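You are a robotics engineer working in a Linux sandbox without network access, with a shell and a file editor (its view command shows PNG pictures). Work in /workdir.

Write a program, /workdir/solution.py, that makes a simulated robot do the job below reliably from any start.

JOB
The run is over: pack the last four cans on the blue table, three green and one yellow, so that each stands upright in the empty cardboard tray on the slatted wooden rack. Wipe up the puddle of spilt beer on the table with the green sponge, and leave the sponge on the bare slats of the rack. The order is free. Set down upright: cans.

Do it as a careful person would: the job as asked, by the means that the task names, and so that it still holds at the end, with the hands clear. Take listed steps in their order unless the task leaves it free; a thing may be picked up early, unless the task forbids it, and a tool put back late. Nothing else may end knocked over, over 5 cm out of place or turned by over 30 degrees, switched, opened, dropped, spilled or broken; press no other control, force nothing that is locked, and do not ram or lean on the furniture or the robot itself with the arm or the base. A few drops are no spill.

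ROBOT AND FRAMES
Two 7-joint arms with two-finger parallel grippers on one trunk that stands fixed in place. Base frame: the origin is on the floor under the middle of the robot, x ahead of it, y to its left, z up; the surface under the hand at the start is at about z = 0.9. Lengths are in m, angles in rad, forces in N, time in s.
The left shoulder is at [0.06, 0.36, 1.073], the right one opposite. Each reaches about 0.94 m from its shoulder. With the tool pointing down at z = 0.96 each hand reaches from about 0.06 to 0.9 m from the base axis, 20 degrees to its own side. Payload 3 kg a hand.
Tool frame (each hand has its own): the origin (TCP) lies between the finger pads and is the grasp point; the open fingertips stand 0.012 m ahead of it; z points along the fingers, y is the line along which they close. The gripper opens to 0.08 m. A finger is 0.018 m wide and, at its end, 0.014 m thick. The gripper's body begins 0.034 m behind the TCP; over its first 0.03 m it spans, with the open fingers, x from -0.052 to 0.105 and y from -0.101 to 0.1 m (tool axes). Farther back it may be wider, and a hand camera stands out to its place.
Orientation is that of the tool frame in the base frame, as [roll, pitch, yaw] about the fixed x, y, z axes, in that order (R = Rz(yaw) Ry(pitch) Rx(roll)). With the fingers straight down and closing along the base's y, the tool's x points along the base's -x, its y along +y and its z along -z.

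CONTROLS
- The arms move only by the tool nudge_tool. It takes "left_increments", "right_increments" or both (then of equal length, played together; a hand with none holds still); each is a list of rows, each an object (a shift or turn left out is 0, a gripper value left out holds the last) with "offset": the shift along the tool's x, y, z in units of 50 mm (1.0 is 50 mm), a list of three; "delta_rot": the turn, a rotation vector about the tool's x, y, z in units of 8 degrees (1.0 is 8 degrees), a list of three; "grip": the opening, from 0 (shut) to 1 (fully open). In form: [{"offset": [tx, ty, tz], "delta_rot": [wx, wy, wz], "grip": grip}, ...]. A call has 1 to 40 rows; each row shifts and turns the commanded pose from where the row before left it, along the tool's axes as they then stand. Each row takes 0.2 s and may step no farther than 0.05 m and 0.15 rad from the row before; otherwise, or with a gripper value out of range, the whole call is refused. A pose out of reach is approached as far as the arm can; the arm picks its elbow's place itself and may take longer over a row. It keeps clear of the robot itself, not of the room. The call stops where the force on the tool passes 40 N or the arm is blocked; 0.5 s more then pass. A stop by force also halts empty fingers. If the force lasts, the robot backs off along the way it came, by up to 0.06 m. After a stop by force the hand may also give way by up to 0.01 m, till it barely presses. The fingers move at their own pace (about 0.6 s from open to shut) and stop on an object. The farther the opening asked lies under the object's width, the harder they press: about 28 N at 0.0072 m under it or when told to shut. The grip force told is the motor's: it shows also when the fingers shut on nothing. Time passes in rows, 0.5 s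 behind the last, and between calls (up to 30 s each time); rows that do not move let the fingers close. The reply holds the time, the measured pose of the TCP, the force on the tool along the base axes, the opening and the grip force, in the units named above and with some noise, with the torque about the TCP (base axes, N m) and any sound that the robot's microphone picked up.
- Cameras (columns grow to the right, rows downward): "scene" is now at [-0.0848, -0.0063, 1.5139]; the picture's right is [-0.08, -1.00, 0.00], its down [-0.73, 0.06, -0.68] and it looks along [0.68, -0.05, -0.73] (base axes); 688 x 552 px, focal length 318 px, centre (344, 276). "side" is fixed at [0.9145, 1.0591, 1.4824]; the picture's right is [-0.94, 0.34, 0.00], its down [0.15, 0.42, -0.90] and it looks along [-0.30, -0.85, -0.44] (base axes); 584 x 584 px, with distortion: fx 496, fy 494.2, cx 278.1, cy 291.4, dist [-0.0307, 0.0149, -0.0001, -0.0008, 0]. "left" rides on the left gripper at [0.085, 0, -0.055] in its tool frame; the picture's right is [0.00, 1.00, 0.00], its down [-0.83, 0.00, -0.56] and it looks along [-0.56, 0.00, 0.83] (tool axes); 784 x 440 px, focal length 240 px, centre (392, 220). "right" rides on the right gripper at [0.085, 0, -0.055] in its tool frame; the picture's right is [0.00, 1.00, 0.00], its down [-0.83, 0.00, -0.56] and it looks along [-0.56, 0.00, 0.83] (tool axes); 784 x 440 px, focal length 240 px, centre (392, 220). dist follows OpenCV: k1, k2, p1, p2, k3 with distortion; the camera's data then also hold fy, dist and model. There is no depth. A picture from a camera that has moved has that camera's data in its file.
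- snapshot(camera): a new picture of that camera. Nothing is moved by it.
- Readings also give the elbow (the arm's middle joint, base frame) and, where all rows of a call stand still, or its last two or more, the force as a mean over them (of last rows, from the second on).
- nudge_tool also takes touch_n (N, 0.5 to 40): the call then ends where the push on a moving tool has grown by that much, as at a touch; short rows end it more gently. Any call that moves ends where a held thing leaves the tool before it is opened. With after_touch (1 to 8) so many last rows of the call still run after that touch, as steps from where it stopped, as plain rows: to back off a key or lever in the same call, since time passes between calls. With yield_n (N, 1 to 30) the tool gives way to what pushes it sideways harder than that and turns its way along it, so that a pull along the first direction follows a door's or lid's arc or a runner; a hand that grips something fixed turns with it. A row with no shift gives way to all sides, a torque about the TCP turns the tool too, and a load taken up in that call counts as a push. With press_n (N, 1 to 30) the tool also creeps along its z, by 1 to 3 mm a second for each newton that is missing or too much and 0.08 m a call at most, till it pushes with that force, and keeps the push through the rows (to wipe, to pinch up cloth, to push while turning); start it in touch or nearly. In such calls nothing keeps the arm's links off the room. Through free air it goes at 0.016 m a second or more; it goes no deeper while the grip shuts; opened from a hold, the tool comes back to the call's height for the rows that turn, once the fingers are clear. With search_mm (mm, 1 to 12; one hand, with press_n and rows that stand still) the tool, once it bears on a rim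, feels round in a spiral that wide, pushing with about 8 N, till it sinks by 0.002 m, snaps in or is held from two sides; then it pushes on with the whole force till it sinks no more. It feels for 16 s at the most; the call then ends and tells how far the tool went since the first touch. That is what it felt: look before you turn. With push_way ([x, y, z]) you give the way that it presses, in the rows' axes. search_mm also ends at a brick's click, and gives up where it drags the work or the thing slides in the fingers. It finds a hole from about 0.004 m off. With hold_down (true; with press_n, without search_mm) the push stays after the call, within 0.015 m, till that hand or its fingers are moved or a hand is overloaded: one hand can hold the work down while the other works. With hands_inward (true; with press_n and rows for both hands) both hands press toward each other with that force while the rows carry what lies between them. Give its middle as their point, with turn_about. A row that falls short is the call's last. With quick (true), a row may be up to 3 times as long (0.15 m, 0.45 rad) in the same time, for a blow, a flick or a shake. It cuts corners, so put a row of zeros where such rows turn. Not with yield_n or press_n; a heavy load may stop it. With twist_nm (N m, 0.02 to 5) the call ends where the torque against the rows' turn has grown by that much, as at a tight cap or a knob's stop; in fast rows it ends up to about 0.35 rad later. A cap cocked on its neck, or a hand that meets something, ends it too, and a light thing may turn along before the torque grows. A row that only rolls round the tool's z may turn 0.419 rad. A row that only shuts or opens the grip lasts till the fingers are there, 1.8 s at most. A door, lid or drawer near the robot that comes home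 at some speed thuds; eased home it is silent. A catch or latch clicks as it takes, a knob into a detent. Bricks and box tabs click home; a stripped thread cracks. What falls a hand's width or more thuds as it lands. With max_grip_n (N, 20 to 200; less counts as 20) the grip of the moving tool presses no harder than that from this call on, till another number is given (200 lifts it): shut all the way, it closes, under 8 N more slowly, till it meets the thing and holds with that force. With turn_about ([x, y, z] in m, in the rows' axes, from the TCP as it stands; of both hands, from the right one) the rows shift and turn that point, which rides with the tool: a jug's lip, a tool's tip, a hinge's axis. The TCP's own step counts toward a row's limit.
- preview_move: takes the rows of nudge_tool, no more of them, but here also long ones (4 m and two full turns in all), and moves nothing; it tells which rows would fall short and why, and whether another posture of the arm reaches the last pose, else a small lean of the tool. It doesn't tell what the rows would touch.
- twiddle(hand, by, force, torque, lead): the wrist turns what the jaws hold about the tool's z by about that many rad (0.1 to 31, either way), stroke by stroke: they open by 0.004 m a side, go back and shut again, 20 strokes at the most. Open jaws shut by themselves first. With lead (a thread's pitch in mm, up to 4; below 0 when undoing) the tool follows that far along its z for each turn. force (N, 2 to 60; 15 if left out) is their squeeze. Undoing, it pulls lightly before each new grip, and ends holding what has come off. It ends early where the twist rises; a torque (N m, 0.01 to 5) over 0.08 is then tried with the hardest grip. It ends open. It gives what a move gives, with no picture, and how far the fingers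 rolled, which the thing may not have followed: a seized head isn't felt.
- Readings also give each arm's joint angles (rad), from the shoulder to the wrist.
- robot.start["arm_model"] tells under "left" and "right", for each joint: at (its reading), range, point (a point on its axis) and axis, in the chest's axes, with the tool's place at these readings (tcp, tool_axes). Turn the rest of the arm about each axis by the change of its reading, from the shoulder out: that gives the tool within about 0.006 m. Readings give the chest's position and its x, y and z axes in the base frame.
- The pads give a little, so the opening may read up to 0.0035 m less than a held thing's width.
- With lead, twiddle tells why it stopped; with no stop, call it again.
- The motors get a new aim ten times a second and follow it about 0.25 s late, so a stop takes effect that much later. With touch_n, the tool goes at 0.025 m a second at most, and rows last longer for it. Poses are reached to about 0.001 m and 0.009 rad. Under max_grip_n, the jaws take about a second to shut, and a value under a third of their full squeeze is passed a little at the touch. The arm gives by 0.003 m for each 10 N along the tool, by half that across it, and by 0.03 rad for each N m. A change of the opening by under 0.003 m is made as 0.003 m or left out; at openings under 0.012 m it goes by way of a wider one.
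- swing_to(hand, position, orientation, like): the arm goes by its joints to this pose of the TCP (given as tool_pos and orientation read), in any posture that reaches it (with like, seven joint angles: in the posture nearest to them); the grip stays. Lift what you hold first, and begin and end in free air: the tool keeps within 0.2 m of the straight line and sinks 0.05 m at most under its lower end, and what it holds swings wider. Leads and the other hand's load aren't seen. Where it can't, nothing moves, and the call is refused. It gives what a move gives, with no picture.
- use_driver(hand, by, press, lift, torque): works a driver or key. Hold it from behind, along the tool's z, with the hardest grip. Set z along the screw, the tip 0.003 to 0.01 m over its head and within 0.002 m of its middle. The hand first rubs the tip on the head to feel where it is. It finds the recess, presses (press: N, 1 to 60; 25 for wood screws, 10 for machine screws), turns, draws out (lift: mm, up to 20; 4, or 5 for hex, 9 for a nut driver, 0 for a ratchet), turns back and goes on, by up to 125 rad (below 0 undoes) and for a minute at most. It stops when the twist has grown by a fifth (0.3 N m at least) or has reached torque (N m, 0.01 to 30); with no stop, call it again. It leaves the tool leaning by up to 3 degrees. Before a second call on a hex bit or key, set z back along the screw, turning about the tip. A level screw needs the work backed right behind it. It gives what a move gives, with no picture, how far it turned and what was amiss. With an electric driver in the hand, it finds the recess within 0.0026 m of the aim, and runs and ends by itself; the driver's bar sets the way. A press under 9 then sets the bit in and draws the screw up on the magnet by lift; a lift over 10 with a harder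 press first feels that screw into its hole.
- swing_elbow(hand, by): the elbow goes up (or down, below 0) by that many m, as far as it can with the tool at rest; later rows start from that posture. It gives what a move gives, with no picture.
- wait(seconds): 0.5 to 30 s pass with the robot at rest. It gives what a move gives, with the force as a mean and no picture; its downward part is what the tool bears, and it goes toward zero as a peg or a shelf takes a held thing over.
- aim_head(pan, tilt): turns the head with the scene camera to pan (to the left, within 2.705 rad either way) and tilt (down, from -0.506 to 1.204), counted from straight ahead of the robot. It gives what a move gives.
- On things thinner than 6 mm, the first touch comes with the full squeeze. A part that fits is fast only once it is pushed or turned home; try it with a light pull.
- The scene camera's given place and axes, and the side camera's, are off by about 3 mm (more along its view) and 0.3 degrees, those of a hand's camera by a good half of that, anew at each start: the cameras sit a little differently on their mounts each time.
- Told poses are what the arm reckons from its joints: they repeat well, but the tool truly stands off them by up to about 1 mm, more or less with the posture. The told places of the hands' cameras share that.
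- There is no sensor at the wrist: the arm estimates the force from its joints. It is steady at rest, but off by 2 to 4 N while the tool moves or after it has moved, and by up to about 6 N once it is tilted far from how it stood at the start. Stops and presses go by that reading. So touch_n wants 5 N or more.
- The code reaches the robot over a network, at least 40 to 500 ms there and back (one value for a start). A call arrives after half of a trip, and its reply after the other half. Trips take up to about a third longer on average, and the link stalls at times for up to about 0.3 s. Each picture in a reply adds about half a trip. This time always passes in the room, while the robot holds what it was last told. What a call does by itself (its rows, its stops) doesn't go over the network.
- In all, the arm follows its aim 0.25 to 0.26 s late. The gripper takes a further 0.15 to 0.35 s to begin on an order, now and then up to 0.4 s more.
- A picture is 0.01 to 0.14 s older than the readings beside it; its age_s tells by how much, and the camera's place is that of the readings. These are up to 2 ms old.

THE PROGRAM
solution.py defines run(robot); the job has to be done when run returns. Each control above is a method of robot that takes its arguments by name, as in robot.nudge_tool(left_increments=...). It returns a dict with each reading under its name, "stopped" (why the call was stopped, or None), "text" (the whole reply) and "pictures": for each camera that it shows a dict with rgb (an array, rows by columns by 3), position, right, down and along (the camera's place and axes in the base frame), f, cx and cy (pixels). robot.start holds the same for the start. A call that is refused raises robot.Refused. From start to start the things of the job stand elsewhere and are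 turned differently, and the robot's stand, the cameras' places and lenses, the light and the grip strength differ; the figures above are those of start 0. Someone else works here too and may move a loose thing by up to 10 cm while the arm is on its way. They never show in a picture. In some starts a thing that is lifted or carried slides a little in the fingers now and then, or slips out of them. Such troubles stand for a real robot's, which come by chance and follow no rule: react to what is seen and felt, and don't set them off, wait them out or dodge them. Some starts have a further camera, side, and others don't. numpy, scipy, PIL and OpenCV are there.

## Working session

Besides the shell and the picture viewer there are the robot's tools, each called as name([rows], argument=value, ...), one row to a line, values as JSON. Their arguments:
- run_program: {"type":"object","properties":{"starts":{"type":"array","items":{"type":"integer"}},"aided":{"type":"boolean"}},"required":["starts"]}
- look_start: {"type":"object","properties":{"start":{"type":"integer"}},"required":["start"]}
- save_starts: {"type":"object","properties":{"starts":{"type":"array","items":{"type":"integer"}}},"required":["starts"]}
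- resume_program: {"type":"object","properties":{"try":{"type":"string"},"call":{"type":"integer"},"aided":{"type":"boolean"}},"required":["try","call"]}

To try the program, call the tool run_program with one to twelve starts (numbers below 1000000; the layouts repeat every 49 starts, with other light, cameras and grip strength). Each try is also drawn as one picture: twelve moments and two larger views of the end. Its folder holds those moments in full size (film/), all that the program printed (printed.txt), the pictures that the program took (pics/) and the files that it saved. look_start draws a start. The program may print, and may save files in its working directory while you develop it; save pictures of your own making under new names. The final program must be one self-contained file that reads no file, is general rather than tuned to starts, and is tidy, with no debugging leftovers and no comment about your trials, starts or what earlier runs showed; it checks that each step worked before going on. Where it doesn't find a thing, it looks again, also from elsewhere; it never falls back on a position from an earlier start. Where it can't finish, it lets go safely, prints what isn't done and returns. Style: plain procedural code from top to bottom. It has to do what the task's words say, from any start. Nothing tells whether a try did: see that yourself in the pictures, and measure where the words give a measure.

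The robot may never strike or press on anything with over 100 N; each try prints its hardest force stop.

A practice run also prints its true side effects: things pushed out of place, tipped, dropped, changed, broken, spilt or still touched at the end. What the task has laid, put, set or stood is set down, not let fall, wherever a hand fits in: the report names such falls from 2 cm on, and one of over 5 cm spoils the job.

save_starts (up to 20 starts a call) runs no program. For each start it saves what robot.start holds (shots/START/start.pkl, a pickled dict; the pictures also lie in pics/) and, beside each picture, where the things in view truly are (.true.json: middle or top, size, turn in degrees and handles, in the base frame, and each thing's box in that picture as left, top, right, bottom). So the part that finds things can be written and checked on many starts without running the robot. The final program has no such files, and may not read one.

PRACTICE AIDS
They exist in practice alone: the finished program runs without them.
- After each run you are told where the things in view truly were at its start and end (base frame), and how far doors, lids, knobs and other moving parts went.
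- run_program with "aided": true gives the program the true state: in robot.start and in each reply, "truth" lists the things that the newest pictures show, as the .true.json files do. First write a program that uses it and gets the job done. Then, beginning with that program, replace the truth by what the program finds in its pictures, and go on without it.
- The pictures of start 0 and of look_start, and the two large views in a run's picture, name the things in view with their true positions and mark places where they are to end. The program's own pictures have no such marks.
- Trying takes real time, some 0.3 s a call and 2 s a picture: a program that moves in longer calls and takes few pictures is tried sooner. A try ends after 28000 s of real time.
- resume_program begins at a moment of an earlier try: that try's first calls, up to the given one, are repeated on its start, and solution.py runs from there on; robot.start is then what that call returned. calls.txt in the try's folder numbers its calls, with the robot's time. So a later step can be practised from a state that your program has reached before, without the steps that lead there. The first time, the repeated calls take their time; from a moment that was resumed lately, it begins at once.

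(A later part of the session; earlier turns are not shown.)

```bash
cd /workdir; ls; ls dev; wc -l dev/core.py; cat dev/build.sh; sed -n 1,330p dev/core.py
```

```text
dev
pics
runs
shots
solution.py
start0
a.png
aided_main.py
build.sh
cast.py
core.py
core_v1.py
core_v2.py
core_v3.py
crop.py
crop2.py
crop3.py
data.py
devtail.py
ed.py
ev_all.py
ev_can.py
ev_end.py
ev_fall.py
ev_ph.py
ev_pud.py
ev_tab.py
ev_tr3.py
ev_tray.py
ev_tray2.py
exp_drop.py
exp_land.py
exp_letgo.py
exp_near.py
exp_pivot.py
exp_slide.py
exp_topple.py
fal_data.py
feat.py
lg.sh
lg2.sh
lib0.py
m1.png
m2.png
m2.py
masks.py
mont.py
motion.py
moved.py
moved2.py
pud.py
pud2.py
pv.py
st2.py
stats.py
summ.py
t1.py
tile.py
tplan.py
tplan2.py
up.py
util.py
vision.py
995 dev/core.py
#!/bin/bash
cd /workdir/dev; if [ "$1" = final ]; then cp core.py ../solution.py; else cat core.py devtail.py > ../solution.py; fi; python -c "import ast;ast.parse(open('../solution.py').read())"; wc -l ../solution.py
"""Packs four cans into the tray on the rack, wipes up the beer and leaves the sponge on the rack's slats.

A hand's pose is (x, y, z, heading, tilt): heading is the side on which its camera stands, and tilt swings
the fingers from straight down toward that side. A standing can is (x, y, height of its lid). The tray is
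(x, y, direction across it away from the robot). The sponge and a fallen can are (x, y, direction of the long
side, height of the surface under them).
"""
from functools import lru_cache, partial
from itertools import product

import cv2
import numpy as np
from scipy.spatial.transform import Rotation

TABLE_Z = 0.90
SCALE_Z = 0.934
RACK_Z = 0.942
TRAY_FLOOR_Z = 0.945
TRAY_RIM_Z = 1.016
TRAY_LENGTH, TRAY_DEPTH = 0.406, 0.271
CAN_COUNT = 4
CAN_R, LID_R, CAN_H = 0.033, 0.027, 0.157
SPONGE_LENGTH, SPONGE_WIDTH, SPONGE_H = 0.09, 0.06, 0.032
SPONGE_HOLD = 0.021  # the grasp point's height over the sponge's base

SIGHT = 0.8  # how far round the middle of a picture things are looked for
SHOULDER = {"left": np.array([0.06, 0.36, 1.073]), "right": np.array([0.06, -0.36, 1.073])}
NEAREST = 0.285  # how near to its shoulder a hand that points down can come on the table
SIDE = {"left": 1.0, "right": -1.0}
UP = np.array([0.0, 0.0, 1.0, 0.0, 0.0])
OPEN = 0.08
TILTS = (0.0, 0.22, 0.44, 0.66)
TRAY_SPOTS = ((-0.078, -0.143), (-0.078, -0.043), (-0.078, 0.043), (-0.078, 0.143),
              (0.015, -0.143), (0.015, 0.143))  # (inward, along) from the tray's middle
GATE = -0.19  # where, inward from the tray's middle, a can is raised over the wall
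HEADROOM = 0.03  # how high a can is carried over what lies under it
HAND_POINTS = np.array(
    [(x, y, -0.034) for x in np.linspace(-0.052, 0.105, 9) for y in np.linspace(-0.1, 0.1, 11)]
    + [(x, side * y, z) for x in (-0.009, 0.009) for side in (-1, 1)
       for y, z in ((0.04, 0.012), (0.054, 0.012), (0.059, -0.01), (0.065, -0.02), (0.068, -0.034))])

now = {}  # the latest readings
casts = {}  # each camera's tint


# ---------------------------------------------------------------- geometry

def unit(angle):
    return np.stack([np.cos(angle), np.sin(angle)], -1)


def distance(a, b):
    return np.linalg.norm(a[..., :2] - b[..., :2], axis=-1)


def bearing(a, b):
    return np.arctan2(b[1] - a[1], b[0] - a[0])


def point_in(frame, inward, along):
    return frame[:2] + inward * unit(frame[2]) + along * unit(frame[2] + np.pi / 2)


def place_in(frame, xy):
    offset = xy[..., :2] - frame[:2]
    return offset @ unit(frame[2]), offset @ unit(frame[2] + np.pi / 2)


def gap_to_tray(tray, xy):
    """How far xy lies outside the tray's walls; below 0 inside."""
    inward, along = place_in(tray, xy)
    return np.maximum(np.abs(inward) - TRAY_DEPTH / 2, np.abs(along) - TRAY_LENGTH / 2)


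def gap_to_lane(xy, a, b):
    share = np.clip((xy[:2] - a) @ (b - a) / ((b - a) @ (b - a)), 0, 1)
    return distance(xy, a + share * (b - a))


def grid(centre, reach, step, angle=0.0):
    ticks = np.arange(-round(reach / step), round(reach / step) + 1) * step
    return point_in(np.append(centre[:2], angle), ticks[:, None, None], ticks[None, :, None])


def ring(radius, count=24):
    return radius * unit(np.arange(count) * 2 * np.pi / count)


def disc(radius, step):
    return cv2.getStructuringElement(cv2.MORPH_ELLIPSE, (2 * round(radius / step) + 1,) * 2)


# ---------------------------------------------------------------- moving

def pose(xy, z, heading, tilt=0.0):
    return np.array([xy[0], xy[1], z, heading, tilt])


def tool_axes(p):
    ch, sh, ct, st = np.cos(p[3]), np.sin(p[3]), np.cos(p[4]), np.sin(p[4])
    return np.array([[ct * ch, sh, st * ch], [ct * sh, -ch, st * sh], [st, 0.0, -ct]])


def arm_posture(hand, p):
    """The arm's stretch from shoulder to wrist and, roughly, its last joint's angle."""
    fingers = tool_axes(p)[:, 2]
    flange = p[:3] - 0.207 * fingers
    direction = bearing(SHOULDER[hand], flange)
    out = np.append(unit(direction), 0.0)
    out -= fingers * (out @ fingers)
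    wrist = flange - 0.088 * out / np.linalg.norm(out)
    return np.linalg.norm(wrist - SHOULDER[hand]), SIDE[hand] * (p[3] - np.pi - direction)


def in_reach(hand, p):
    stretch, roll = arm_posture(hand, p)
    return 0.2 < stretch < 0.70 and -3.5 < roll < 1.9


def with_roll_near(hand, p, roll, period=2 * np.pi):
    """The pose turned by whole periods so that the last joint comes nearest to that angle."""
    turns = np.round((roll - arm_posture(hand, p)[1]) / period)
    return pose(p, p[2], p[3] + SIDE[hand] * period * turns, p[4])


def measured_axes(hand):
    return Rotation.from_euler("xyz", now[hand + "_orientation"]).as_matrix()


def current_pose(hand):
    axes, at = measured_axes(hand), now[hand + "_tool_pos"]
    p = pose(at, at[2], np.arctan2(axes[0, 1], -axes[1, 1]), np.arcsin(axes[2, 0]))
    return with_roll_near(hand, p, now[hand + "_joint angles"][6])


def rows_for(hand, path, step, turn):
    last, axes = current_pose(hand), measured_axes(hand)
    rows = []
    for goal in path:
        way = goal - last
        count = int(np.ceil(max(np.linalg.norm(way[:3]) / step, (np.linalg.norm(way[3:]) + 0.01) / turn)))
        for p in np.linspace(last, goal, count + 1)[1:]:
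            rotation = Rotation.from_matrix(axes.T @ tool_axes(p)).as_rotvec()
            rows.append({"offset": (axes.T @ (p - last)[:3] / 0.05).tolist(),
                         "delta_rot": (rotation / np.radians(8)).tolist()})
            last, axes = p, tool_axes(p)
    return rows


def move(robot, hand, path, step=0.045, **options):
    """Goes straight from pose to pose. True if the hand has come to the last one."""
    rows = rows_for(hand, path, step, 0.14)
    for first in range(0, len(rows), 40):
        now.update(robot.nudge_tool(**{hand + "_increments": rows[first:first + 40]}, **options))
        if now["stopped"]:
            return False
    miss = current_pose(hand) - path[-1]
    return np.linalg.norm(miss[:3]) < 0.008 and np.abs(miss[3:]).max() < 0.05


def path_is_free(robot, hand, path):
    return hand + " hand would fall short" not in robot.preview_move(
        **{hand + "_increments": rows_for(hand, path, 0.3, 0.6)})


def lower_till_touch(robot, hand, p, below):
    """Lowers what is held to at most so far below the pose. Gives the touch's height over the pose."""
    move(robot, hand, [pose(p, min(p[2] + 0.02, current_pose(hand)[2]), *p[3:])], step=0.005, touch_n=8)
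    if not now["stopped"]:
        move(robot, hand, [p - below * UP], step=0.0025, touch_n=5)
    return current_pose(hand)[2] - p[2]


def set_grip(robot, hand, width):
    now.update(robot.nudge_tool(**{hand + "_increments": [{"grip": width / OPEN}]}))


def holds_can(hand):
    return now[hand + "_grip_force"] > 8 and 0.05 < now[hand + "_gripper_width"] < 0.072


def holds_sponge(hand):
    return now[hand + "_grip_force"] > 4 and now[hand + "_gripper_width"] < 0.06


def rise(robot, hand, z):
    p = current_pose(hand)
    return p[2] > z - 0.005 or move(robot, hand, [pose(p, z, p[3], p[4])], step=0.03)


def park(robot, hand):
    """Takes the hand up and out to its side, clear of the other arm and of the scene camera's view."""
    rise(robot, hand, 1.17)
    pan = robot.start["head pan, tilt"][0]
    place = SHOULDER[hand][:2] + 0.36 * unit(pan + 0.5 * SIDE[hand])
    move(robot, hand, [pose(place, 1.30, pan + np.pi - SIDE[hand] * np.pi / 2)])
    now.update(robot.swing_elbow(hand=hand, by=0.2))


# ---------------------------------------------------------------- taking pictures

def colour_cast(picture):
    """The camera's tint, from the robot's grey parts at the foot of the picture."""
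    rgb = np.asarray(picture["rgb"], np.float32)
    greys = np.log(rgb[-len(rgb) // 4::2, ::2].reshape(-1, 3) + 8)
    greys = greys[(greys.min(1) > np.log(50)) & (greys.max(1) < np.log(245))]
    greys -= greys.mean(1, keepdims=True)
    cast = np.median(greys, axis=0)
    for radius in (0.12, 0.08, 0.06):
        cast = greys[np.linalg.norm(greys - cast, axis=1) < radius].mean(0)
    return cast


def make_view(picture, cast):
    """The camera's data with white-balanced log colours and a mask for each kind of surface."""
    rgb = np.asarray(picture["rgb"], np.float32)
    colour = np.log(cv2.GaussianBlur(rgb, (0, 0), 0.7) + 8) - cast
    light = colour.mean(2)
    green, blue = colour[..., 1] - colour[..., 0], colour[..., 2] - colour[..., 1]
    mint = (green > 0.08) & (green < 0.28) & (blue < -0.01) & (blue > -0.2)
    yellow = (blue < -0.35) & (green > 0.28 * blue) & (green < 0.05)
    label = (blue > 0.3) | ((green < -0.1) & (blue > 0.08))
    table = (green > 0.07) & (blue > 0.03)
    table_light = np.median(light[table]) if table.any() else 0.0
    masks = {
        "table": table,
        "paint": mint | yellow,
        "print": mint | yellow | label,
        "metal": ((np.hypot(green, blue) < 0.08) & (light > 4.2)) | (rgb.min(2) > 225),
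        "sponge": (green > 0.22) & (blue < -0.13) & (light < 4.95),
        "brown": (green < -0.06) & (blue < -0.1) & (green < 0.3 * blue),
        "beer": (np.hypot(green + 0.02, blue + 0.03) < 0.1) & (light < table_light - 0.15),
    }
    view = {key: np.asarray(picture[key], float) for key in ("position", "right", "down", "along", "f", "cx", "cy")}
    view["middle"] = seen_at(view, view["position"] + view["along"], TABLE_Z)[:2]
    return {**view, "colour": colour, **{name: mask.astype(np.float32) for name, mask in masks.items()}}


def seen_at(view, point, z):
    """Where the line of sight through the point meets that height."""
    camera = view["position"]
    return camera + (point - camera) * (z - camera[2]) / (point[2] - camera[2])


def pixels(view, xy, z):
    ray = np.concatenate([xy, np.broadcast_to(z, xy.shape[:-1])[..., None]], -1) - view["position"]
    scale = view["f"] / np.maximum(ray @ view["along"], 1e-3)
    return np.stack([view["cx"] - 0.5 + scale * (ray @ view["right"]),
                     view["cy"] - 0.5 + scale * (ray @ view["down"])], -1).astype(np.float32)


def sample(view, layer, xy, z):
    """The layer's values where the points xy (rows x columns x 2) at height z show."""
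    return cv2.remap(view[layer], pixels(view, xy, z), None, cv2.INTER_LINEAR)


def share_around(view, layer, xy, z, radius):
    return sample(view, layer, xy[None, None, :2] + ring(radius), z).mean()


def look(robot, camera):
    return make_view(robot.snapshot(camera=camera)["pictures"][camera], casts[camera])


def look_from_above(robot, xy):
    """A picture of that place by the nearer hand, which is parked again afterward."""
    hand = min(SIDE, key=lambda name: distance(SHOULDER[name], xy))
    direction = bearing(SHOULDER[hand], xy)
    stand = SHOULDER[hand][:2] + np.clip(distance(SHOULDER[hand], xy) - 0.14, 0.35, 0.72) * unit(direction)
    move(robot, hand, [with_roll_near(hand, pose(stand, 1.30, direction, 0.6), -np.pi)])
    view = look(robot, hand)
    park(robot, hand)
    return view


def views_round(robot):
    """Pictures of the table from one place after another, for as long as they are asked for."""
    for camera in ("scene", "left", "right"):
        yield look(robot, camera)
    pan, tilt = robot.start["head pan, tilt"]
    for turn in (0.4, -0.4):
        robot.aim_head(pan=pan + turn, tilt=tilt)
        view = look(robot, "scene")
        now.update(robot.aim_head(pan=pan, tilt=tilt))
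        yield view
    for turn in (0.0, 0.6, -0.6):
        yield look_from_above(robot, 0.6 * unit(pan + turn))


def search(robot, finder):
    for view in views_round(robot):
        found = finder(view)
        if found is not None:
            return found
    return None


# ---------------------------------------------------------------- finding things

def share_on_wall(view, layer, centres, top, depths):
    """For cans at these centres, the share of the wall toward the camera that shows this surface."""
    to_camera = view["position"][:2] - centres[:, None]
    facing = np.arctan2(to_camera[..., 1], to_camera[..., 0]) + np.linspace(-1.1, 1.1, 11)
    wall = centres[:, None] + (CAN_R - 0.001) * unit(facing)
    return np.mean([sample(view, layer, wall, top - depth).mean(1) for depth in depths], axis=0)


def lid_scores(view, centres, top):
    """How well each centre fits a bare lid over a painted shoulder."""
    metal = sample(view, "metal", centres[:, None] + np.vstack([ring(0.01, 6), ring(0.021, 16)]), top).mean(1)
    return metal * share_on_wall(view, "paint", centres, top, (0.011, 0.018)) ** 2


def find_lids(view, top, centre, reach):
    """The cans whose lids would lie at that height, the clearest first."""
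    points = grid(centre, reach, 0.003)
    metal = cv2.blur(sample(view, "metal", points, top), (11, 11))
    paint = cv2.blur(sample(view, "paint", points, top), (27, 27))
    points = points[(metal > 0.7) & (paint > 0.04) & (points[..., 0] > 0.1)][:30000]
    scores = lid_scores(view, points, top) if len(points) else np.zeros(1)
    cans = []
    while scores.max() > 0.4:
        near = distance(points, points[scores.argmax()]) < 0.05
        cans.append(np.append(points[near & (scores > 0.9 * scores.max())].mean(0), top))
        scores[near] = 0
    return cans


def fit_rim(view, can):
    """How clearly a rim shows near that can in a close picture, and the can's exact place."""
```

```bash
cd /workdir; sed -n 330,700p dev/core.py
```

```text
    """How clearly a rim shows near that can in a close picture, and the can's exact place."""
    centres = grid(can, 0.012, 0.0005).reshape(-1, 1, 2)
    rings = [sample(view, "colour", centres + ring(LID_R + off, 48), can[2]) for off in (-0.003, -0.001, 0.001)]
    scores = np.minimum(np.linalg.norm(np.diff(rings, axis=0), axis=3) / 0.6, 1).mean((0, 2))
    return scores.max(), np.append(centres[scores.argmax(), 0], can[2])


def find_can_near(view, can):
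    """The can that stands about there in a close picture, on the table or on something higher; or None."""
    fits = [fit_rim(view, lid) for base in (TABLE_Z, SCALE_Z, TRAY_FLOOR_Z)
            for lid in find_lids(view, base + CAN_H, can, 0.1) if distance(lid, can) < 0.03 + abs(lid[2] - can[2])]
    score, exact = max(fits, key=lambda fit: fit[0], default=(0.0, None))
    return exact if score > 0.45 else None


def is_on_rack(view, tray, xy):
    return gap_to_tray(tray, xy) < 0 or share_around(view, "brown", xy, RACK_Z, 0.06) > 0.4


def find_cans(view, tray):
    """The standing cans in the tray, on the rack and on the table."""
    cans = []
    for lid in find_lids(view, TABLE_Z + CAN_H, view["middle"], SIGHT):
        paint, grey, low_print = (
            share_on_wall(view, layer, lid[None, :2], lid[2], depth + np.linspace(0, 0.05, 6))[0]
            for layer, depth in (("paint", 0.03), ("metal", 0.03), ("print", 0.08)))
        raised = seen_at(view, lid, TRAY_FLOOR_Z + CAN_H)
        on_rack = is_on_rack(view, tray, raised)
        if paint > 0.05 + 0.2 * grey and (on_rack or low_print > 0.2):
            cans.append(raised if on_rack else lid)
    return cans


def best_fit(view, scorer, guess, stages):
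    """The best score and its (x, y, angle), narrowed down by stages of (reach, step, turn, count of angles)."""
    for reach, step, turn, count in stages:
        fits = []
        for angle in guess[2] + np.linspace(-turn, turn, count):
            points, scores = scorer(view, guess, reach, step, angle)
            fits.append((scores.max(), *points[scores.argmax()], angle))
        guess = np.array(max(fits)[1:])
    return max(fits)[0], guess


def fallen_scores(view, centre, reach, step, angle, base):
    """Points round centre and how well a can, lying in that direction on that height, fits at each."""
    points = grid(centre, reach + CAN_H / 2, step, angle)

    def share(layer, height, width):
        box = [2 * round(size / 2 / step) + 1 for size in (width, CAN_H - 0.012)]
        mask = sample(view, layer, points, base + height)
        filled = 0.3 * mask + 0.7 * cv2.morphologyEx(mask, cv2.MORPH_CLOSE, disc(0.014, step))
        return cv2.blur(filled, box, borderType=cv2.BORDER_CONSTANT)

    body = share("print", 0.01, 0.044) + share("print", CAN_R, 0.064) + share("print", 0.056, 0.044)
    scores = body / 3 * np.minimum(share("paint", CAN_R, 0.064) / 0.2, 1)
    return points.reshape(-1, 2), scores.ravel()


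def find_fallen(view, standing, tray, centre, reach):
    """A can that lies within that reach of centre, or None."""
    view = {**view, "print": view["print"].copy()}
    for can in standing:
        rings = [pixels(view, can[:2] + ring(CAN_R + 0.005), z) for z in (can[2] - CAN_H, can[2])]
        cv2.fillConvexPoly(view["print"], cv2.convexHull(np.vstack(rings).astype(np.int32)), 0)
    stages = (reach, 0.006, 1.5, 16), (0.02, 0.002, 0.2, 17)
    for base in (RACK_Z, TABLE_Z):
        score, can = best_fit(view, partial(fallen_scores, base=base), np.append(centre[:2], 0.0), stages)
        if score > 0.62 and (base == TABLE_Z or is_on_rack(view, tray, can)):
            return np.append(can, base)
    return None


def end_detail(view, can):
    """How sharp the corners are on the end that a fallen can points with: a lid has a tab, a foot is smooth."""
    face = grid(np.array([0.0, can[3] + CAN_R + 0.003]), 0.018, 0.001)
    light = sample(view, "colour", point_in(can, CAN_H / 2 - 0.003, face[..., :1]), face[..., 1]).mean(2)
    return cv2.cornerMinEigenVal(light - cv2.GaussianBlur(light, (0, 0), 2.0), 15)[7:-7, 7:-7].max()


def tray_scores(view, centre, reach, step, angle):
    """Points round centre and how well a tray, turned by that angle, fits at each."""
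    points = grid(centre, reach + TRAY_LENGTH / 2, step, angle)
    length, depth, gap = (round(size / step) for size in (TRAY_LENGTH / 2, TRAY_DEPTH / 2, 0.004))
    cans = cv2.dilate(sample(view, "paint", points, TRAY_RIM_Z), np.ones((round(0.04 / step),) * 2))

    def edges(z, axis):
        colour = sample(view, "colour", points, z)
        change = np.roll(colour, gap, axis) - np.roll(colour, -gap, axis)
        change -= 0.7 * change.mean(2, keepdims=True)
        return np.minimum(np.linalg.norm(change, axis=2) / 0.15, 1)

    across = edges(TRAY_RIM_Z, 0)
    rims = cv2.blur(across, (2 * length, 1))
    ends = cv2.blur(edges(TRAY_RIM_Z, 1) * (1 - 0.7 * cans), (1, 2 * depth))
    lines = [np.roll(rims, depth, 0), np.roll(rims, -depth, 0), np.roll(ends, length, 1), np.roll(ends, -length, 1)]
    if view["along"][2] > -0.9:  # a slanting view also shows the foot of the near wall
        lines.append(np.roll(cv2.blur(edges(RACK_Z, 0), (2 * length, 1)), depth, 0))
    inside = (2 * length - 4 * gap, 2 * depth - 4 * gap)
    cardboard = cv2.blur(np.maximum(sample(view, "brown", points, TRAY_RIM_Z), cans), inside)
    scores = (np.mean(lines, axis=0) - cv2.blur(across * (1 - cans), inside)) * cardboard ** 2
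    return points[length:-length, length:-length].reshape(-1, 2), scores[length:-length, length:-length].ravel()


def find_tray(view, guess, reach, turn):
    """The tray within that reach and turn of the guess, or None."""
    stages = (reach, 0.005, turn, 2 * round(turn / 0.05) + 1), (0.012, 0.002, 0.05, 11)
    score, tray = best_fit(view, tray_scores, guess, stages)
    return tray if score > 0.33 else None


def find_sponges(view, base, centre, reach):
    """Green blocks of the sponge's size that would lie at that height."""
    step = 0.002
    points = grid(centre, reach, step)
    footprint = sample(view, "sponge", points, base) * sample(view, "sponge", points, base + SPONGE_H) > 0.5
    footprint = cv2.morphologyEx(footprint.astype(np.uint8), cv2.MORPH_CLOSE, disc(0.005, step))
    sponges = []
    for outline in cv2.findContours(footprint, cv2.RETR_EXTERNAL, cv2.CHAIN_APPROX_SIMPLE)[0]:
        corners = points[0, 0] + step * cv2.boxPoints(cv2.minAreaRect(outline))[:, ::-1]
        short, long = sorted(np.diff(corners[:3], axis=0), key=np.linalg.norm)
        if 0.55 < np.linalg.norm(short) / SPONGE_WIDTH < 1.3 and 0.55 < np.linalg.norm(long) / SPONGE_LENGTH < 1.3:
            sponges.append(np.array([*corners.mean(0), np.arctan2(long[1], long[0]), base]))
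    return sponges


def find_sponge(view):
    """The sponge on the table or on the rack, or None."""
    fits = [(share_around(view, surface, sponge, base, 0.075), sponge)
            for base, surface in ((TABLE_Z, "table"), (RACK_Z, "brown"))
            for sponge in find_sponges(view, base, view["middle"], SIGHT)]
    share, sponge = max(fits, key=lambda fit: fit[0], default=(0.0, None))
    return sponge if share > 0.3 else None


def find_puddle(view):
    """The points of a dark patch with the table round it, and these with the clear table next to them; or None."""
    step = 0.003
    points = grid(view["middle"], SIGHT, step)
    beer, table = (sample(view, layer, points, TABLE_Z) for layer in ("beer", "table"))
    core, band = disc(0.036, step), disc(0.078, step) - np.pad(disc(0.06, step), 6)
    scores = cv2.filter2D(beer, -1, core / core.sum()) * cv2.filter2D(table, -1, band / band.sum())
    radii = np.arange(step, 0.075, step)[:, None]
    rays = points.reshape(-1, 2)[scores.argmax()] + radii[..., None] * ring(1.0, 72)
    clear = sample(view, "table", rays, TABLE_Z) > 0.5
    bounded = cv2.erode(clear.any(0).astype(np.uint8), np.ones((5, 1))).ravel() > 0
    if scores.max() * bounded.mean() < 0.45:
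        return None
    edges = radii[clear.argmax(0), 0]
    wet = radii < np.where(bounded, edges, np.median(edges[bounded]))
    return rays[wet], rays[bounded & (wet | (cv2.erode(clear.astype(np.uint8), np.ones((5, 5))) > 0))]


def beer_is_gone(view, site):
    """True if the table shows at all these points, with no beer on it."""
    beer, table = (sample(view, layer, site[None], TABLE_Z) > 0.5 for layer in ("beer", "table"))
    return beer.sum() < 6 and table.mean() > 0.9


def margins(free, step):
    """How far each point of a grid lies inside the free ones, small gaps aside."""
    closed = cv2.morphologyEx(free.astype(np.uint8), cv2.MORPH_CLOSE, disc(0.015, step))
    return step * cv2.distanceTransform(closed, cv2.DIST_L2, 5)


def find_rack_spot(view, hand, tray):
    """The hand's pose for setting the sponge well within the bare slats, or None."""
    points = grid(tray, SIGHT, 0.005)
    margin = margins(sample(view, "brown", points, RACK_Z) * sample(view, "brown", points, TABLE_Z) > 0.5, 0.005)
    free = (margin > 0.07) & (gap_to_tray(tray, points) > 0.14)
    points, margin = points[free], margin[free]
    for i in np.argsort(0.1 * distance(points, SHOULDER[hand]) - np.minimum(margin, 0.1)):
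        p = with_roll_near(hand, pose(points[i], RACK_Z + SPONGE_HOLD, tray[2]), -2.0)
        if in_reach(hand, p + 0.04 * UP):
            return p
    return None


def find_clear_place(view, fallen, tray):
    """The hand to carry a fallen can, the hand to tip it up, a clear place on the table for that and the freest
    point next to the can; or None."""
    points = grid(view["middle"], SIGHT, 0.01)
    own = (distance(points, fallen) < 0.15) * sample(view, "print", points, TABLE_Z)
    margin = margins(sample(view, "table", points, TABLE_Z) + own > 0.5, 0.01)
    costs = 0.1 * distance(points, tray) - np.minimum(margin, 0.14)
    aside = points.reshape(-1, 2)[np.argmin(costs + (distance(points, fallen) > 0.05))]
    clear = points[margin > 0.11][np.argsort(costs[margin > 0.11])]
    for carrier, xy, hand in product(sorted(SIDE, key=lambda name: distance(SHOULDER[name], fallen)), clear, SIDE):
        direction = bearing(SHOULDER[hand], xy) + 1.35 * SIDE[hand]
        place = np.array([*(xy - 0.025 * unit(direction)), direction, TABLE_Z])
        if (all(in_reach(carrier, grasp_across(carrier, can)) for can in (fallen, place))
                and all(in_reach(hand, p) for p in tipping_path(hand, place))):
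            return carrier, hand, place, aside
    return None


# ---------------------------------------------------------------- planning the packing

def grasp_depth(tilt):
    """How far under the lid the grasp point can go with the palm still clear of the can."""
    return 0.030 - 0.017 * tilt


def hand_below(p, z):
    """The open hand's outermost points that lie under that height."""
    points = p[:3] + HAND_POINTS @ tool_axes(p).T
    return points[points[:, 2] < z + 0.002]


def clearance(p, cans):
    """The least sideways gap between the open hand and the cans."""
    return min([distance(hand_below(p, can[2]), can).min(initial=1.0) - CAN_R for can in cans], default=1.0)


def easiest_poses(hand, stops, tilt, cans):
    """The cost and poses of the best heading for these stops (xy, z) among the cans."""
    best = (np.inf, [])
    for heading in np.pi - SIDE[hand] * np.radians(np.arange(-60, 280, 8)):
        poses = [pose(xy, z, heading, tilt) for xy, z in stops]
        if all(in_reach(hand, p) for p in poses):
            gap = min(clearance(p, cans) for p in (poses[0], poses[-1]))
            stretch, roll = np.max([arm_posture(hand, p) for p in poses], axis=0)
            cost = 80 * max(0.0, 0.02 - gap) + 0.1 * (roll + 2.0) ** 2 + 30 * max(0.0, stretch - 0.66)
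            if gap > 0.007 and cost < best[0]:
                best = (cost, poses)
    return best


def carry_height(start, end, cans, least):
    """How high a can's foot has to be carried on this lane."""
    in_the_way = [can[2] for can in cans
                  if gap_to_lane(can, start[:2], end[:2]) < min(2 * CAN_R + 0.012, distance(can, start) - 0.002)]
    return max([least] + in_the_way) + HEADROOM


def plan_grasp(hand, can, tilt, others):
    """The cost of taking the can, and the pose for it."""
    z = can[2] - grasp_depth(tilt)
    cost, poses = easiest_poses(hand, [(can, z), (can, z + 0.13)], tilt, others)
    return cost + 2 * distance(can, SHOULDER[hand]), poses[:1]


def plan_set_down(hand, tray, spot, tilt, packed):
    """The cost, and the poses low before the tray, high before it, over the spot and at the spot."""
    gate, slot = (point_in(tray, inward, spot[1]) for inward in (GATE, spot[0]))
    if any(distance(can, slot) < 2 * CAN_R + 0.01 for can in packed):
        return np.inf, []
    hold = CAN_H - grasp_depth(tilt)
    over = carry_height(gate, slot, packed, TRAY_RIM_Z)
    stops = [(gate, SCALE_Z + HEADROOM), (gate, over), (slot, over), (slot, TRAY_FLOOR_Z)]
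    cost, poses = easiest_poses(hand, [(xy, z + hold) for xy, z in stops], tilt, packed)
    return cost + 12 * (over - TRAY_RIM_Z) + 8 * (spot[0] - TRAY_SPOTS[0][0]), poses


def plan_packing(loose, packed, tray, failed):
    """The moves of the easiest way to pack the loose cans, each (hand, can, spot, tilt).

    Room is kept for the cans that can't be taken yet. A way of taking a can that is listed as failed is chosen
    only if there is no other.
    """
    @lru_cache(None)
    def grasp_cost(i, rest, hand, tilt):
        tried = sum(h == hand and t == tilt and distance(can, loose[i]) < 0.03 for h, can, t, _ in failed)
        return plan_grasp(hand, loose[i], tilt, [loose[j] for j in rest] + packed)[0] + 5 * tried

    @lru_cache(None)
    def set_down_cost(spot, filled, hand, tilt):
        stood = [np.append(point_in(tray, *other), TRAY_FLOOR_Z + CAN_H) for other in filled]
        return plan_set_down(hand, tray, spot, tilt, packed + stood)[0]

    @lru_cache(None)
    def carry_cost(i, rest, spot):
        gate = point_in(tray, GATE, spot[1])
        return 15 * (carry_height(loose[i], gate, [loose[j] for j in rest], SCALE_Z) - SCALE_Z)

    @lru_cache(None)
    def room_cost(filled):
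        if len(packed) + len(filled) >= CAN_COUNT:
            return 0.0
        costs = [(set_down_cost(spot, filled, hand, tilt), spot) for spot in TRAY_SPOTS for hand in SIDE for tilt in TILTS]
        return min([50.0] + [cost + room_cost(filled | {spot}) for cost, spot in costs if cost < np.inf])

    @lru_cache(None)
    def easiest(left, filled):
        best = (100.0 * len(left) + room_cost(filled), [])
        for i, hand, tilt, spot in product(left, SIDE, TILTS, TRAY_SPOTS):
            cost = grasp_cost(i, left - {i}, hand, tilt) + set_down_cost(spot, filled, hand, tilt)
            if cost < np.inf:
                later_cost, later = easiest(left - {i}, filled | {spot})
                cost += carry_cost(i, left - {i}, spot) + 4 * tilt ** 2 + later_cost
                if cost < best[0]:
                    best = (cost, [(hand, loose[i], spot, tilt)] + later)
        return best

    return easiest(frozenset(range(len(loose))), frozenset())[1]


def plan_hand_over(view, loose, packed, tray):
    """The (hand, can, tilt, path) for moving a can to a clear place that both hands reach, or None."""
    points = grid(view["middle"], SIGHT, 0.01)
    clear = margins(sample(view, "table", points, TABLE_Z) > 0.5, 0.01) > 0.055
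    points = points[clear & (gap_to_tray(tray, points) < 0.25)]
    if not len(points):
        return None
    place = min(points, key=lambda xy: max(distance(xy, shoulder) for shoulder in SHOULDER.values()))
    best = (np.inf, None)
    for can, hand, tilt in product(loose, SIDE, TILTS):
        others = [other for other in loose if other is not can] + packed
        stops = [(place, z + CAN_H - grasp_depth(tilt)) for z in [SCALE_Z + HEADROOM] * 3 + [TABLE_Z]]
        cost, path = easiest_poses(hand, stops, tilt, others)
        cost += plan_grasp(hand, can, tilt, others)[0] + 4 * tilt ** 2
        if cost < best[0]:
            best = (cost, (hand, can, tilt, path))
    return best[1]


def grasp_across(hand, fallen, roll=-0.8):
    """The pose for taking a fallen can by its middle."""
    return with_roll_near(hand, pose(fallen, fallen[3] + CAN_R + 0.004, fallen[2]), roll, np.pi)


def plan_shift(hand, fallen, place, standing, tray):
    """The poses for taking a fallen can and for laying it on the place, pointing as that does if the wrist allows.

    None if the hand doesn't fit round the can.
    """
    def fits(p):
        outside = gap_to_tray(tray, hand_below(p, TRAY_RIM_Z - 0.005)) * np.sign(gap_to_tray(tray, fallen))
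        return in_reach(hand, p) and clearance(p, standing) > 0.003 and outside.min() > 0.003

    def laid(p):
        return with_roll_near(hand, pose(place, grasp_across(hand, place)[2], place[2] + p[3] - fallen[2]), -0.8)

    grasps = [p for p in (grasp_across(hand, fallen, roll) for roll in (-2.4, 0.75)) if fits(p)]
    if not grasps:
        return None
    grasp = min(grasps, key=lambda p: max(abs(arm_posture(hand, q)[1] + 0.8) for q in (p, laid(p))))
    return grasp, laid(grasp) if in_reach(hand, laid(grasp)) else grasp_across(hand, place)


def tipping_path(hand, fallen):
    """The poses that tip a fallen can, held by its neck, up over the foot that it points with."""
    edge, hold = point_in(fallen, CAN_H / 2, 0.0), CAN_H - 0.024
    path = []
    for slope in np.linspace(0, np.pi / 2, 13):
        back, up = Rotation.from_euler("z", slope).apply([hold, CAN_R + 0.003, 0])[:2]
        path.append(pose(edge - back * unit(fallen[2]), fallen[3] + up + 0.001, fallen[2], 0.7 - slope))
    turns = with_roll_near(hand, path[6], -0.8) - path[6]
    return [p + turns for p in path]


# ---------------------------------------------------------------- the cans

def locate_tray(robot, known):
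    """The tray's exact place, or None. It is measured from above unless it still stands where it did."""
    if known is not None:
        rough = find_tray(look(robot, "scene"), known, 0.15, 0.5)
        if rough is not None and distance(rough, known) < 0.025 and abs(rough[2] - known[2]) < 0.05:
            return known
    pan = robot.start["head pan, tilt"][0]
    rough = search(robot, lambda view: find_tray(view, np.append(view["middle"], pan), 0.55, 1.0))
    if rough is None:
        return None
    exact = find_tray(look_from_above(robot, rough), rough, 0.08, 0.15)
    return rough if exact is None else exact


def locate_cans(robot, tray, missed):
    """The loose standing cans, the packed ones and a fallen one or None.

    What a close look has twice shown to be no can is left out. A packed can near a spot counts as on it.
```

```bash
cd /workdir; sed -n 700,1200p dev/core.py
```

```text
    What a close look has twice shown to be no can is left out. A packed can near a spot counts as on it.
    """
    cans, fallen = [], None
    for view in views_round(robot):
        cans += [can for can in find_cans(view, tray) if all(distance(can, other) > 0.05 for other in cans)
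                 and sum(distance(can, other) < 0.03 for other in missed) < 2]
        if len(cans) < CAN_COUNT and fallen is None:
            fallen = find_fallen(view, cans, tray, view["middle"], SIGHT)
        if len(cans) + (fallen is not None) >= CAN_COUNT:
            break
    packed = [can for can in cans if gap_to_tray(tray, can) < 0]
    for can, spot in product(packed, TRAY_SPOTS):
        if distance(can, point_in(tray, *spot)) < 0.025:
            can[:2] = point_in(tray, *spot)
    return [can for can in cans if gap_to_tray(tray, can) >= 0], packed, fallen


def aim_at_can(robot, hand, can, tilt, others):
    """Brings the hand down over the can, looking twice. Gives the pose for taking it, or None if it isn't there."""
    grasp, = plan_grasp(hand, can, tilt, others)[1]
    for height in (0.13, 0.06):
        can = find_can_near(look(robot, hand), can) if move(robot, hand, [grasp + height * UP]) else None
        if can is None:
            return None
        grasp = pose(can, can[2] - grasp_depth(tilt), *grasp[3:])
    return grasp


def carry_can(robot, hand, grasp, path, others):
    """Takes the can under the hand and sets it down at the end of that path. True if it was."""
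    low, gate, over, slot = path
    hold = CAN_H - grasp_depth(grasp[4])
    low[2] = hold + carry_height(grasp, gate, others, max(SCALE_Z, grasp[2] - hold))
    way = [pose(grasp, low[2], *grasp[3:]), low, pose(gate, max(low[2], gate[2]), *gate[3:])]
    if not (path_is_free(robot, hand, [grasp, *way, over, slot]) and move(robot, hand, [grasp + 0.055 * UP])
            and move(robot, hand, [grasp], step=0.005, touch_n=8)):
        return False
    set_grip(robot, hand, 0.0)
    if (holds_can(hand) and move(robot, hand, way, step=0.03) and move(robot, hand, [over], step=0.03)
            and holds_can(hand) and lower_till_touch(robot, hand, slot, 0.008) < 0.035 and holds_can(hand)):
        set_grip(robot, hand, OPEN)
        move(robot, hand, [over, gate + 0.04 * UP], step=0.03)
        return True
    if holds_can(hand):
        rise(robot, hand, way[-1][2])
        move(robot, hand, [pose(grasp, way[-1][2], *grasp[3:])], step=0.03)
        lower_till_touch(robot, hand, grasp, 0.008)
    set_grip(robot, hand, OPEN)
    return False


def aim_at_fallen(robot, hand, fallen, standing, tray):
    """Brings the hand high over a fallen can and looks. Gives its exact place, or None if it isn't there."""
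    rise(robot, hand, 1.15)
    move(robot, hand, [pose(fallen, 1.15, grasp_across(hand, fallen, -1.8)[3])])
    exact = find_fallen(look(robot, hand), standing, tray, fallen, 0.12)
    if exact is not None:
        exact[2] += np.pi * np.round((fallen[2] - exact[2]) / np.pi)
    return exact


def roll_fallen(robot, hand, fallen, aside, standing):
    """Rolls a fallen can a little way toward that point, under the fingertips."""
    direction = fallen[2] + np.copysign(np.pi / 2, place_in(fallen, aside)[1])
    xy, z = fallen[:2] - 0.02 * unit(direction), fallen[3] + 2 * CAN_R + 0.011
    for heading, tilt in ((direction, -0.3), (direction + np.pi, 0.3)):
        start = with_roll_near(hand, pose(xy, z, heading, tilt), -0.8)
        if in_reach(hand, start) and clearance(start, standing) > 0.003:
            rise(robot, hand, 1.15)
            if move(robot, hand, [pose(start, 1.15, *start[3:]), start + 0.06 * UP]):
                z += lower_till_touch(robot, hand, start, 0.008)
                if now["stopped"] and z - start[2] < 0.035:
                    move(robot, hand, [pose(xy + 0.06 * unit(direction), z, *start[3:])], step=0.008, press_n=5)
            return


def shift_fallen(robot, hand, fallen, place, aside, standing, tray):
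    """Lays a fallen can on the place, rolling it clear first if it can't be taken. True if it was laid there."""
    for slack in (0.008, 0.008, 0.04):  # in the end a can that lies higher, or the top of one, is taken too
        fallen = aim_at_fallen(robot, hand, fallen, standing, tray)
        if fallen is None:
            return False
        grasp, end = plan_shift(hand, fallen, place, standing, tray) or (None, None)
        if grasp is not None and move(robot, hand, [pose(grasp, 1.15, grasp[3])]):
            if move(robot, hand, [grasp + 0.07 * UP], step=0.02, touch_n=8):
                move(robot, hand, [grasp], step=0.005, touch_n=8)
            if current_pose(hand)[2] - grasp[2] < slack:
                break
        roll_fallen(robot, hand, fallen, aside, standing)
    else:
        return False
    z = current_pose(hand)[2] + 0.015
    if distance(fallen, place) > 0.03:
        z = max(z, 0.06 + (TRAY_FLOOR_Z + CAN_H if gap_to_tray(tray, fallen) < 0 else SCALE_Z))
    set_grip(robot, hand, 0.0)
    way = [pose(grasp, z, grasp[3]), pose(end, z, grasp[3]), pose(end, z, end[3])]
    arrived = holds_can(hand) and move(robot, hand, way, step=0.03)
    if holds_can(hand):
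        lower_till_touch(robot, hand, pose(current_pose(hand), end[2], current_pose(hand)[3]), 0.008)
    set_grip(robot, hand, OPEN)
    return arrived


def points_with_foot(robot, hand, fallen):
    """Looks closely at both ends of a fallen can. True if the one that it points with is its foot."""
    details = []
    for can in (fallen, fallen + [0, 0, np.pi, 0]):
        p = with_roll_near(hand, pose(point_in(can, 0.06, 0.0), TABLE_Z + 0.1, can[2]), -0.3)
        move(robot, hand, [p + 0.12 * UP, p])
        details.append(end_detail(look(robot, hand), can))
        rise(robot, hand, p[2] + 0.12)
    return details[0] < details[1]


def tip_up(robot, hand, fallen):
    """Takes a fallen can by its neck and tips it up over its foot."""
    path = tipping_path(hand, fallen)
    if (path_is_free(robot, hand, [path[0] + 0.12 * UP] + path)
            and move(robot, hand, [path[0] + 0.12 * UP, path[0] + 0.06 * UP])):
        move(robot, hand, [path[0]], step=0.005, touch_n=8)
        if current_pose(hand)[2] - path[0][2] < 0.005:
            set_grip(robot, hand, 0.0)
            if holds_can(hand) and move(robot, hand, path, step=0.015):
                move(robot, hand, [path[-1] - 0.008 * UP], step=0.0025, touch_n=5)
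            set_grip(robot, hand, OPEN)


def stand_up(robot, fallen, standing, tray):
    """Lays a fallen can on a clear part of the table, turns its foot outward and tips it up."""
    found = search(robot, lambda view: find_clear_place(view, fallen, tray))
    if found is None:
        return
    carrier, hand, place, aside = found
    laid = shift_fallen(robot, carrier, fallen, place, aside, standing, tray)
    if carrier != hand:
        park(robot, carrier)
    fallen = aim_at_fallen(robot, hand, place, standing, tray) if laid else None
    if fallen is not None and not points_with_foot(robot, hand, fallen):
        laid = shift_fallen(robot, hand, fallen + [0, 0, np.pi, 0], place, aside, standing, tray)
        fallen = aim_at_fallen(robot, hand, place, standing, tray) if laid else None
    if fallen is not None and distance(fallen, place) < 0.05:
        tip_up(robot, hand, fallen)
    park(robot, hand)


def choose_move(robot, loose, packed, tray, failed):
    """The (hand, can, tilt, path) for packing a can or, if no hand can, for passing one to the other; or None."""
    moves = plan_packing(loose, packed, tray, failed)
    if moves:
        hand, can, spot, tilt = moves[0]
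        return hand, can, tilt, plan_set_down(hand, tray, spot, tilt, packed)[1]
    return plan_hand_over(look(robot, "scene"), loose, packed, tray) if loose else None


def pack_cans(robot, tray):
    """Packs can after can, looking anew before each. Gives the tray's place and the cans outside it and in it."""
    failed, missed = [], []
    for tries_left in range(5 * CAN_COUNT, -1, -1):
        loose, packed, fallen = locate_cans(robot, tray, missed)
        if len(packed) >= CAN_COUNT or not tries_left or (not loose and fallen is None):
            return tray, loose, packed
        chosen = choose_move(robot, loose, packed, tray, failed)
        if chosen is not None:
            hand, can, tilt, path = chosen
            others = [other for other in loose if other is not can] + packed
            if fallen is not None:
                others += [np.append(point_in(fallen, way, 0.0), fallen[3] + 2 * CAN_R) for way in (-0.06, 0, 0.06)]
            grasp = aim_at_can(robot, hand, can, tilt, others)
            if grasp is None:
                missed.append(can)
            if grasp is None or not carry_can(robot, hand, grasp, path, others):
                failed.append(chosen)
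            park(robot, hand)
        elif fallen is not None:
            stand_up(robot, fallen, packed + loose, tray)
            missed = []
        else:
            missed += loose
        seen = locate_tray(robot, tray)
        tray = tray if seen is None else seen


# ---------------------------------------------------------------- the sponge

def pick_sponge(robot, hand, sponge, roll):
    """Takes the sponge across its width and lifts it. Gives its exact place, or None with the hand empty."""
    def grasp_at(place):
        return with_roll_near(hand, pose(place, place[3] + SPONGE_HOLD, place[2]), roll, np.pi)

    for _ in range(3):
        grasp = grasp_at(sponge)
        roll = arm_posture(hand, grasp)[1]
        rise(robot, hand, 1.16)
        move(robot, hand, [pose(grasp, 1.16, grasp[3]), grasp + 0.08 * UP])
        seen = find_sponges(look(robot, hand), sponge[3], sponge, 0.2)
        if not seen:
            return None
        expected, sponge = sponge, seen[0]
        if distance(sponge, expected) < 0.025:
            break
    grasp = grasp_at(sponge)
    if move(robot, hand, [grasp + 0.06 * UP]):
        move(robot, hand, [grasp], step=0.005, touch_n=8)
    if distance(current_pose(hand), grasp) > 0.008 or current_pose(hand)[2] - grasp[2] > 0.012:
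        return None
    set_grip(robot, hand, 0.024)
    if holds_sponge(hand) and move(robot, hand, [grasp + 0.1 * UP], step=0.03) and holds_sponge(hand):
        return sponge
    lay_down(robot, hand, grasp)
    return None


def lay_down(robot, hand, p):
    """Sets the sponge, if it is still held, down at that pose, and opens the hand."""
    if holds_sponge(hand):
        move(robot, hand, [pose(p, max(current_pose(hand)[2], p[2] + 0.035), p[3]), p + 0.035 * UP])
        lower_till_touch(robot, hand, p, 0.012)
    set_grip(robot, hand, OPEN)


def wipe(robot, hand, wet, heading, spread):
    """Presses the sponge on the table and draws it over the wet points and back, in two lanes."""
    frame = np.append(wet.mean(0), heading)
    inward, along = place_in(frame, wet)
    near, far = inward.min() + 0.032 - spread, inward.max() - 0.024 + spread
    left, right = along.max() + 0.01 + spread, along.min() + 0.008 - spread
    corners = [point_in(frame, *corner) for corner in ((far, left), (far, right), (near, right), (near, left))]
    shoulder = SHOULDER[hand][:2]
    corners = [shoulder + (corner - shoulder) * max(1.0, NEAREST / distance(corner, shoulder)) for corner in corners]
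    first = with_roll_near(hand, pose(corners[0], TABLE_Z + SPONGE_HOLD, heading), -2.0)
    if move(robot, hand, [first + 0.1 * UP, first + 0.03 * UP]) and holds_sponge(hand):
        height = lower_till_touch(robot, hand, first, 0.011)
        if height < 0.015:
            lanes = [pose(corner, first[2] + height - 0.001, first[3]) for corner in corners]
            move(robot, hand, lanes, step=0.012, press_n=5)
    rise(robot, hand, first[2] + 0.1)


def sponge_is_stowed(sponge, tray):
    return sponge is not None and sponge[3] == RACK_Z and gap_to_tray(tray, sponge) > SPONGE_WIDTH / 2


def wipe_and_stow(robot, tray, loose):
    """Wipes till the beer is gone and leaves the sponge on the slats. Tells whether each of them is done."""
    wet, site = search(robot, find_puddle) or (None, None)
    wipes = 0
    for attempt in range(7):
        sponge = search(robot, find_sponge)
        dry = wet is not None and wipes > 0 and beer_is_gone(look(robot, "scene"), site)
        to_wipe = wet is not None and not dry and wipes < 3
        if sponge is None or attempt == 6 or (sponge_is_stowed(sponge, tray) and not to_wipe):
            return dry, sponge_is_stowed(sponge, tray)
        if to_wipe and any(gap_to_lane(can, sponge[:2], wet.mean(0)) < 0.17 for can in loose):
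            return False, False  # the hand would knock a can over
        hand = min(SIDE, key=lambda name: distance(SHOULDER[name], sponge))
        spot = search(robot, lambda view: find_rack_spot(view, hand, tray))
        exact = pick_sponge(robot, hand, sponge, (-1.4, -1.4, 0.2, -2.0)[attempt % 4])
        if exact is not None:
            # The close picture shows by how much the far one misplaces things on the table.
            correction = (exact - sponge)[:2] * (distance(exact, sponge) < 0.015)
            if to_wipe:
                wipe(robot, hand, wet + correction, tray[2], 0.004 * wipes)
                wipes += holds_sponge(hand)
            if spot is None:
                spot = with_roll_near(hand, pose(exact, exact[3] + SPONGE_HOLD, tray[2]), -2.0)
            lay_down(robot, hand, spot)
        park(robot, hand)


# ---------------------------------------------------------------- the job

def run(robot):
    now.update(robot.start)
    for camera in ("scene", "left", "right"):
        casts[camera] = colour_cast(robot.start["pictures"][camera])
    for hand in SIDE:
        park(robot, hand)

    tray = locate_tray(robot, None)
    if tray is None:
        print("Not done: the tray was not found, so nothing was packed or wiped.")
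        return
    tray, loose, packed = pack_cans(robot, tray)
    dry, stowed = wipe_and_stow(robot, tray, loose)
    if len(packed) < CAN_COUNT:
        tray, loose, packed = pack_cans(robot, tray)

    count = len(packed)
    if count < CAN_COUNT:
        print(f"Not done: only {count} of the {CAN_COUNT} cans stand in the tray.")
    if not dry:
        print("Not done: the puddle was not seen to be wiped up.")
    if not stowed:
        print("Not done: the sponge does not lie on the rack's slats.")
    if count >= CAN_COUNT and dry and stowed:
        print("Done: the cans stand in the tray, the table is dry and the sponge lies on the slats.")
```

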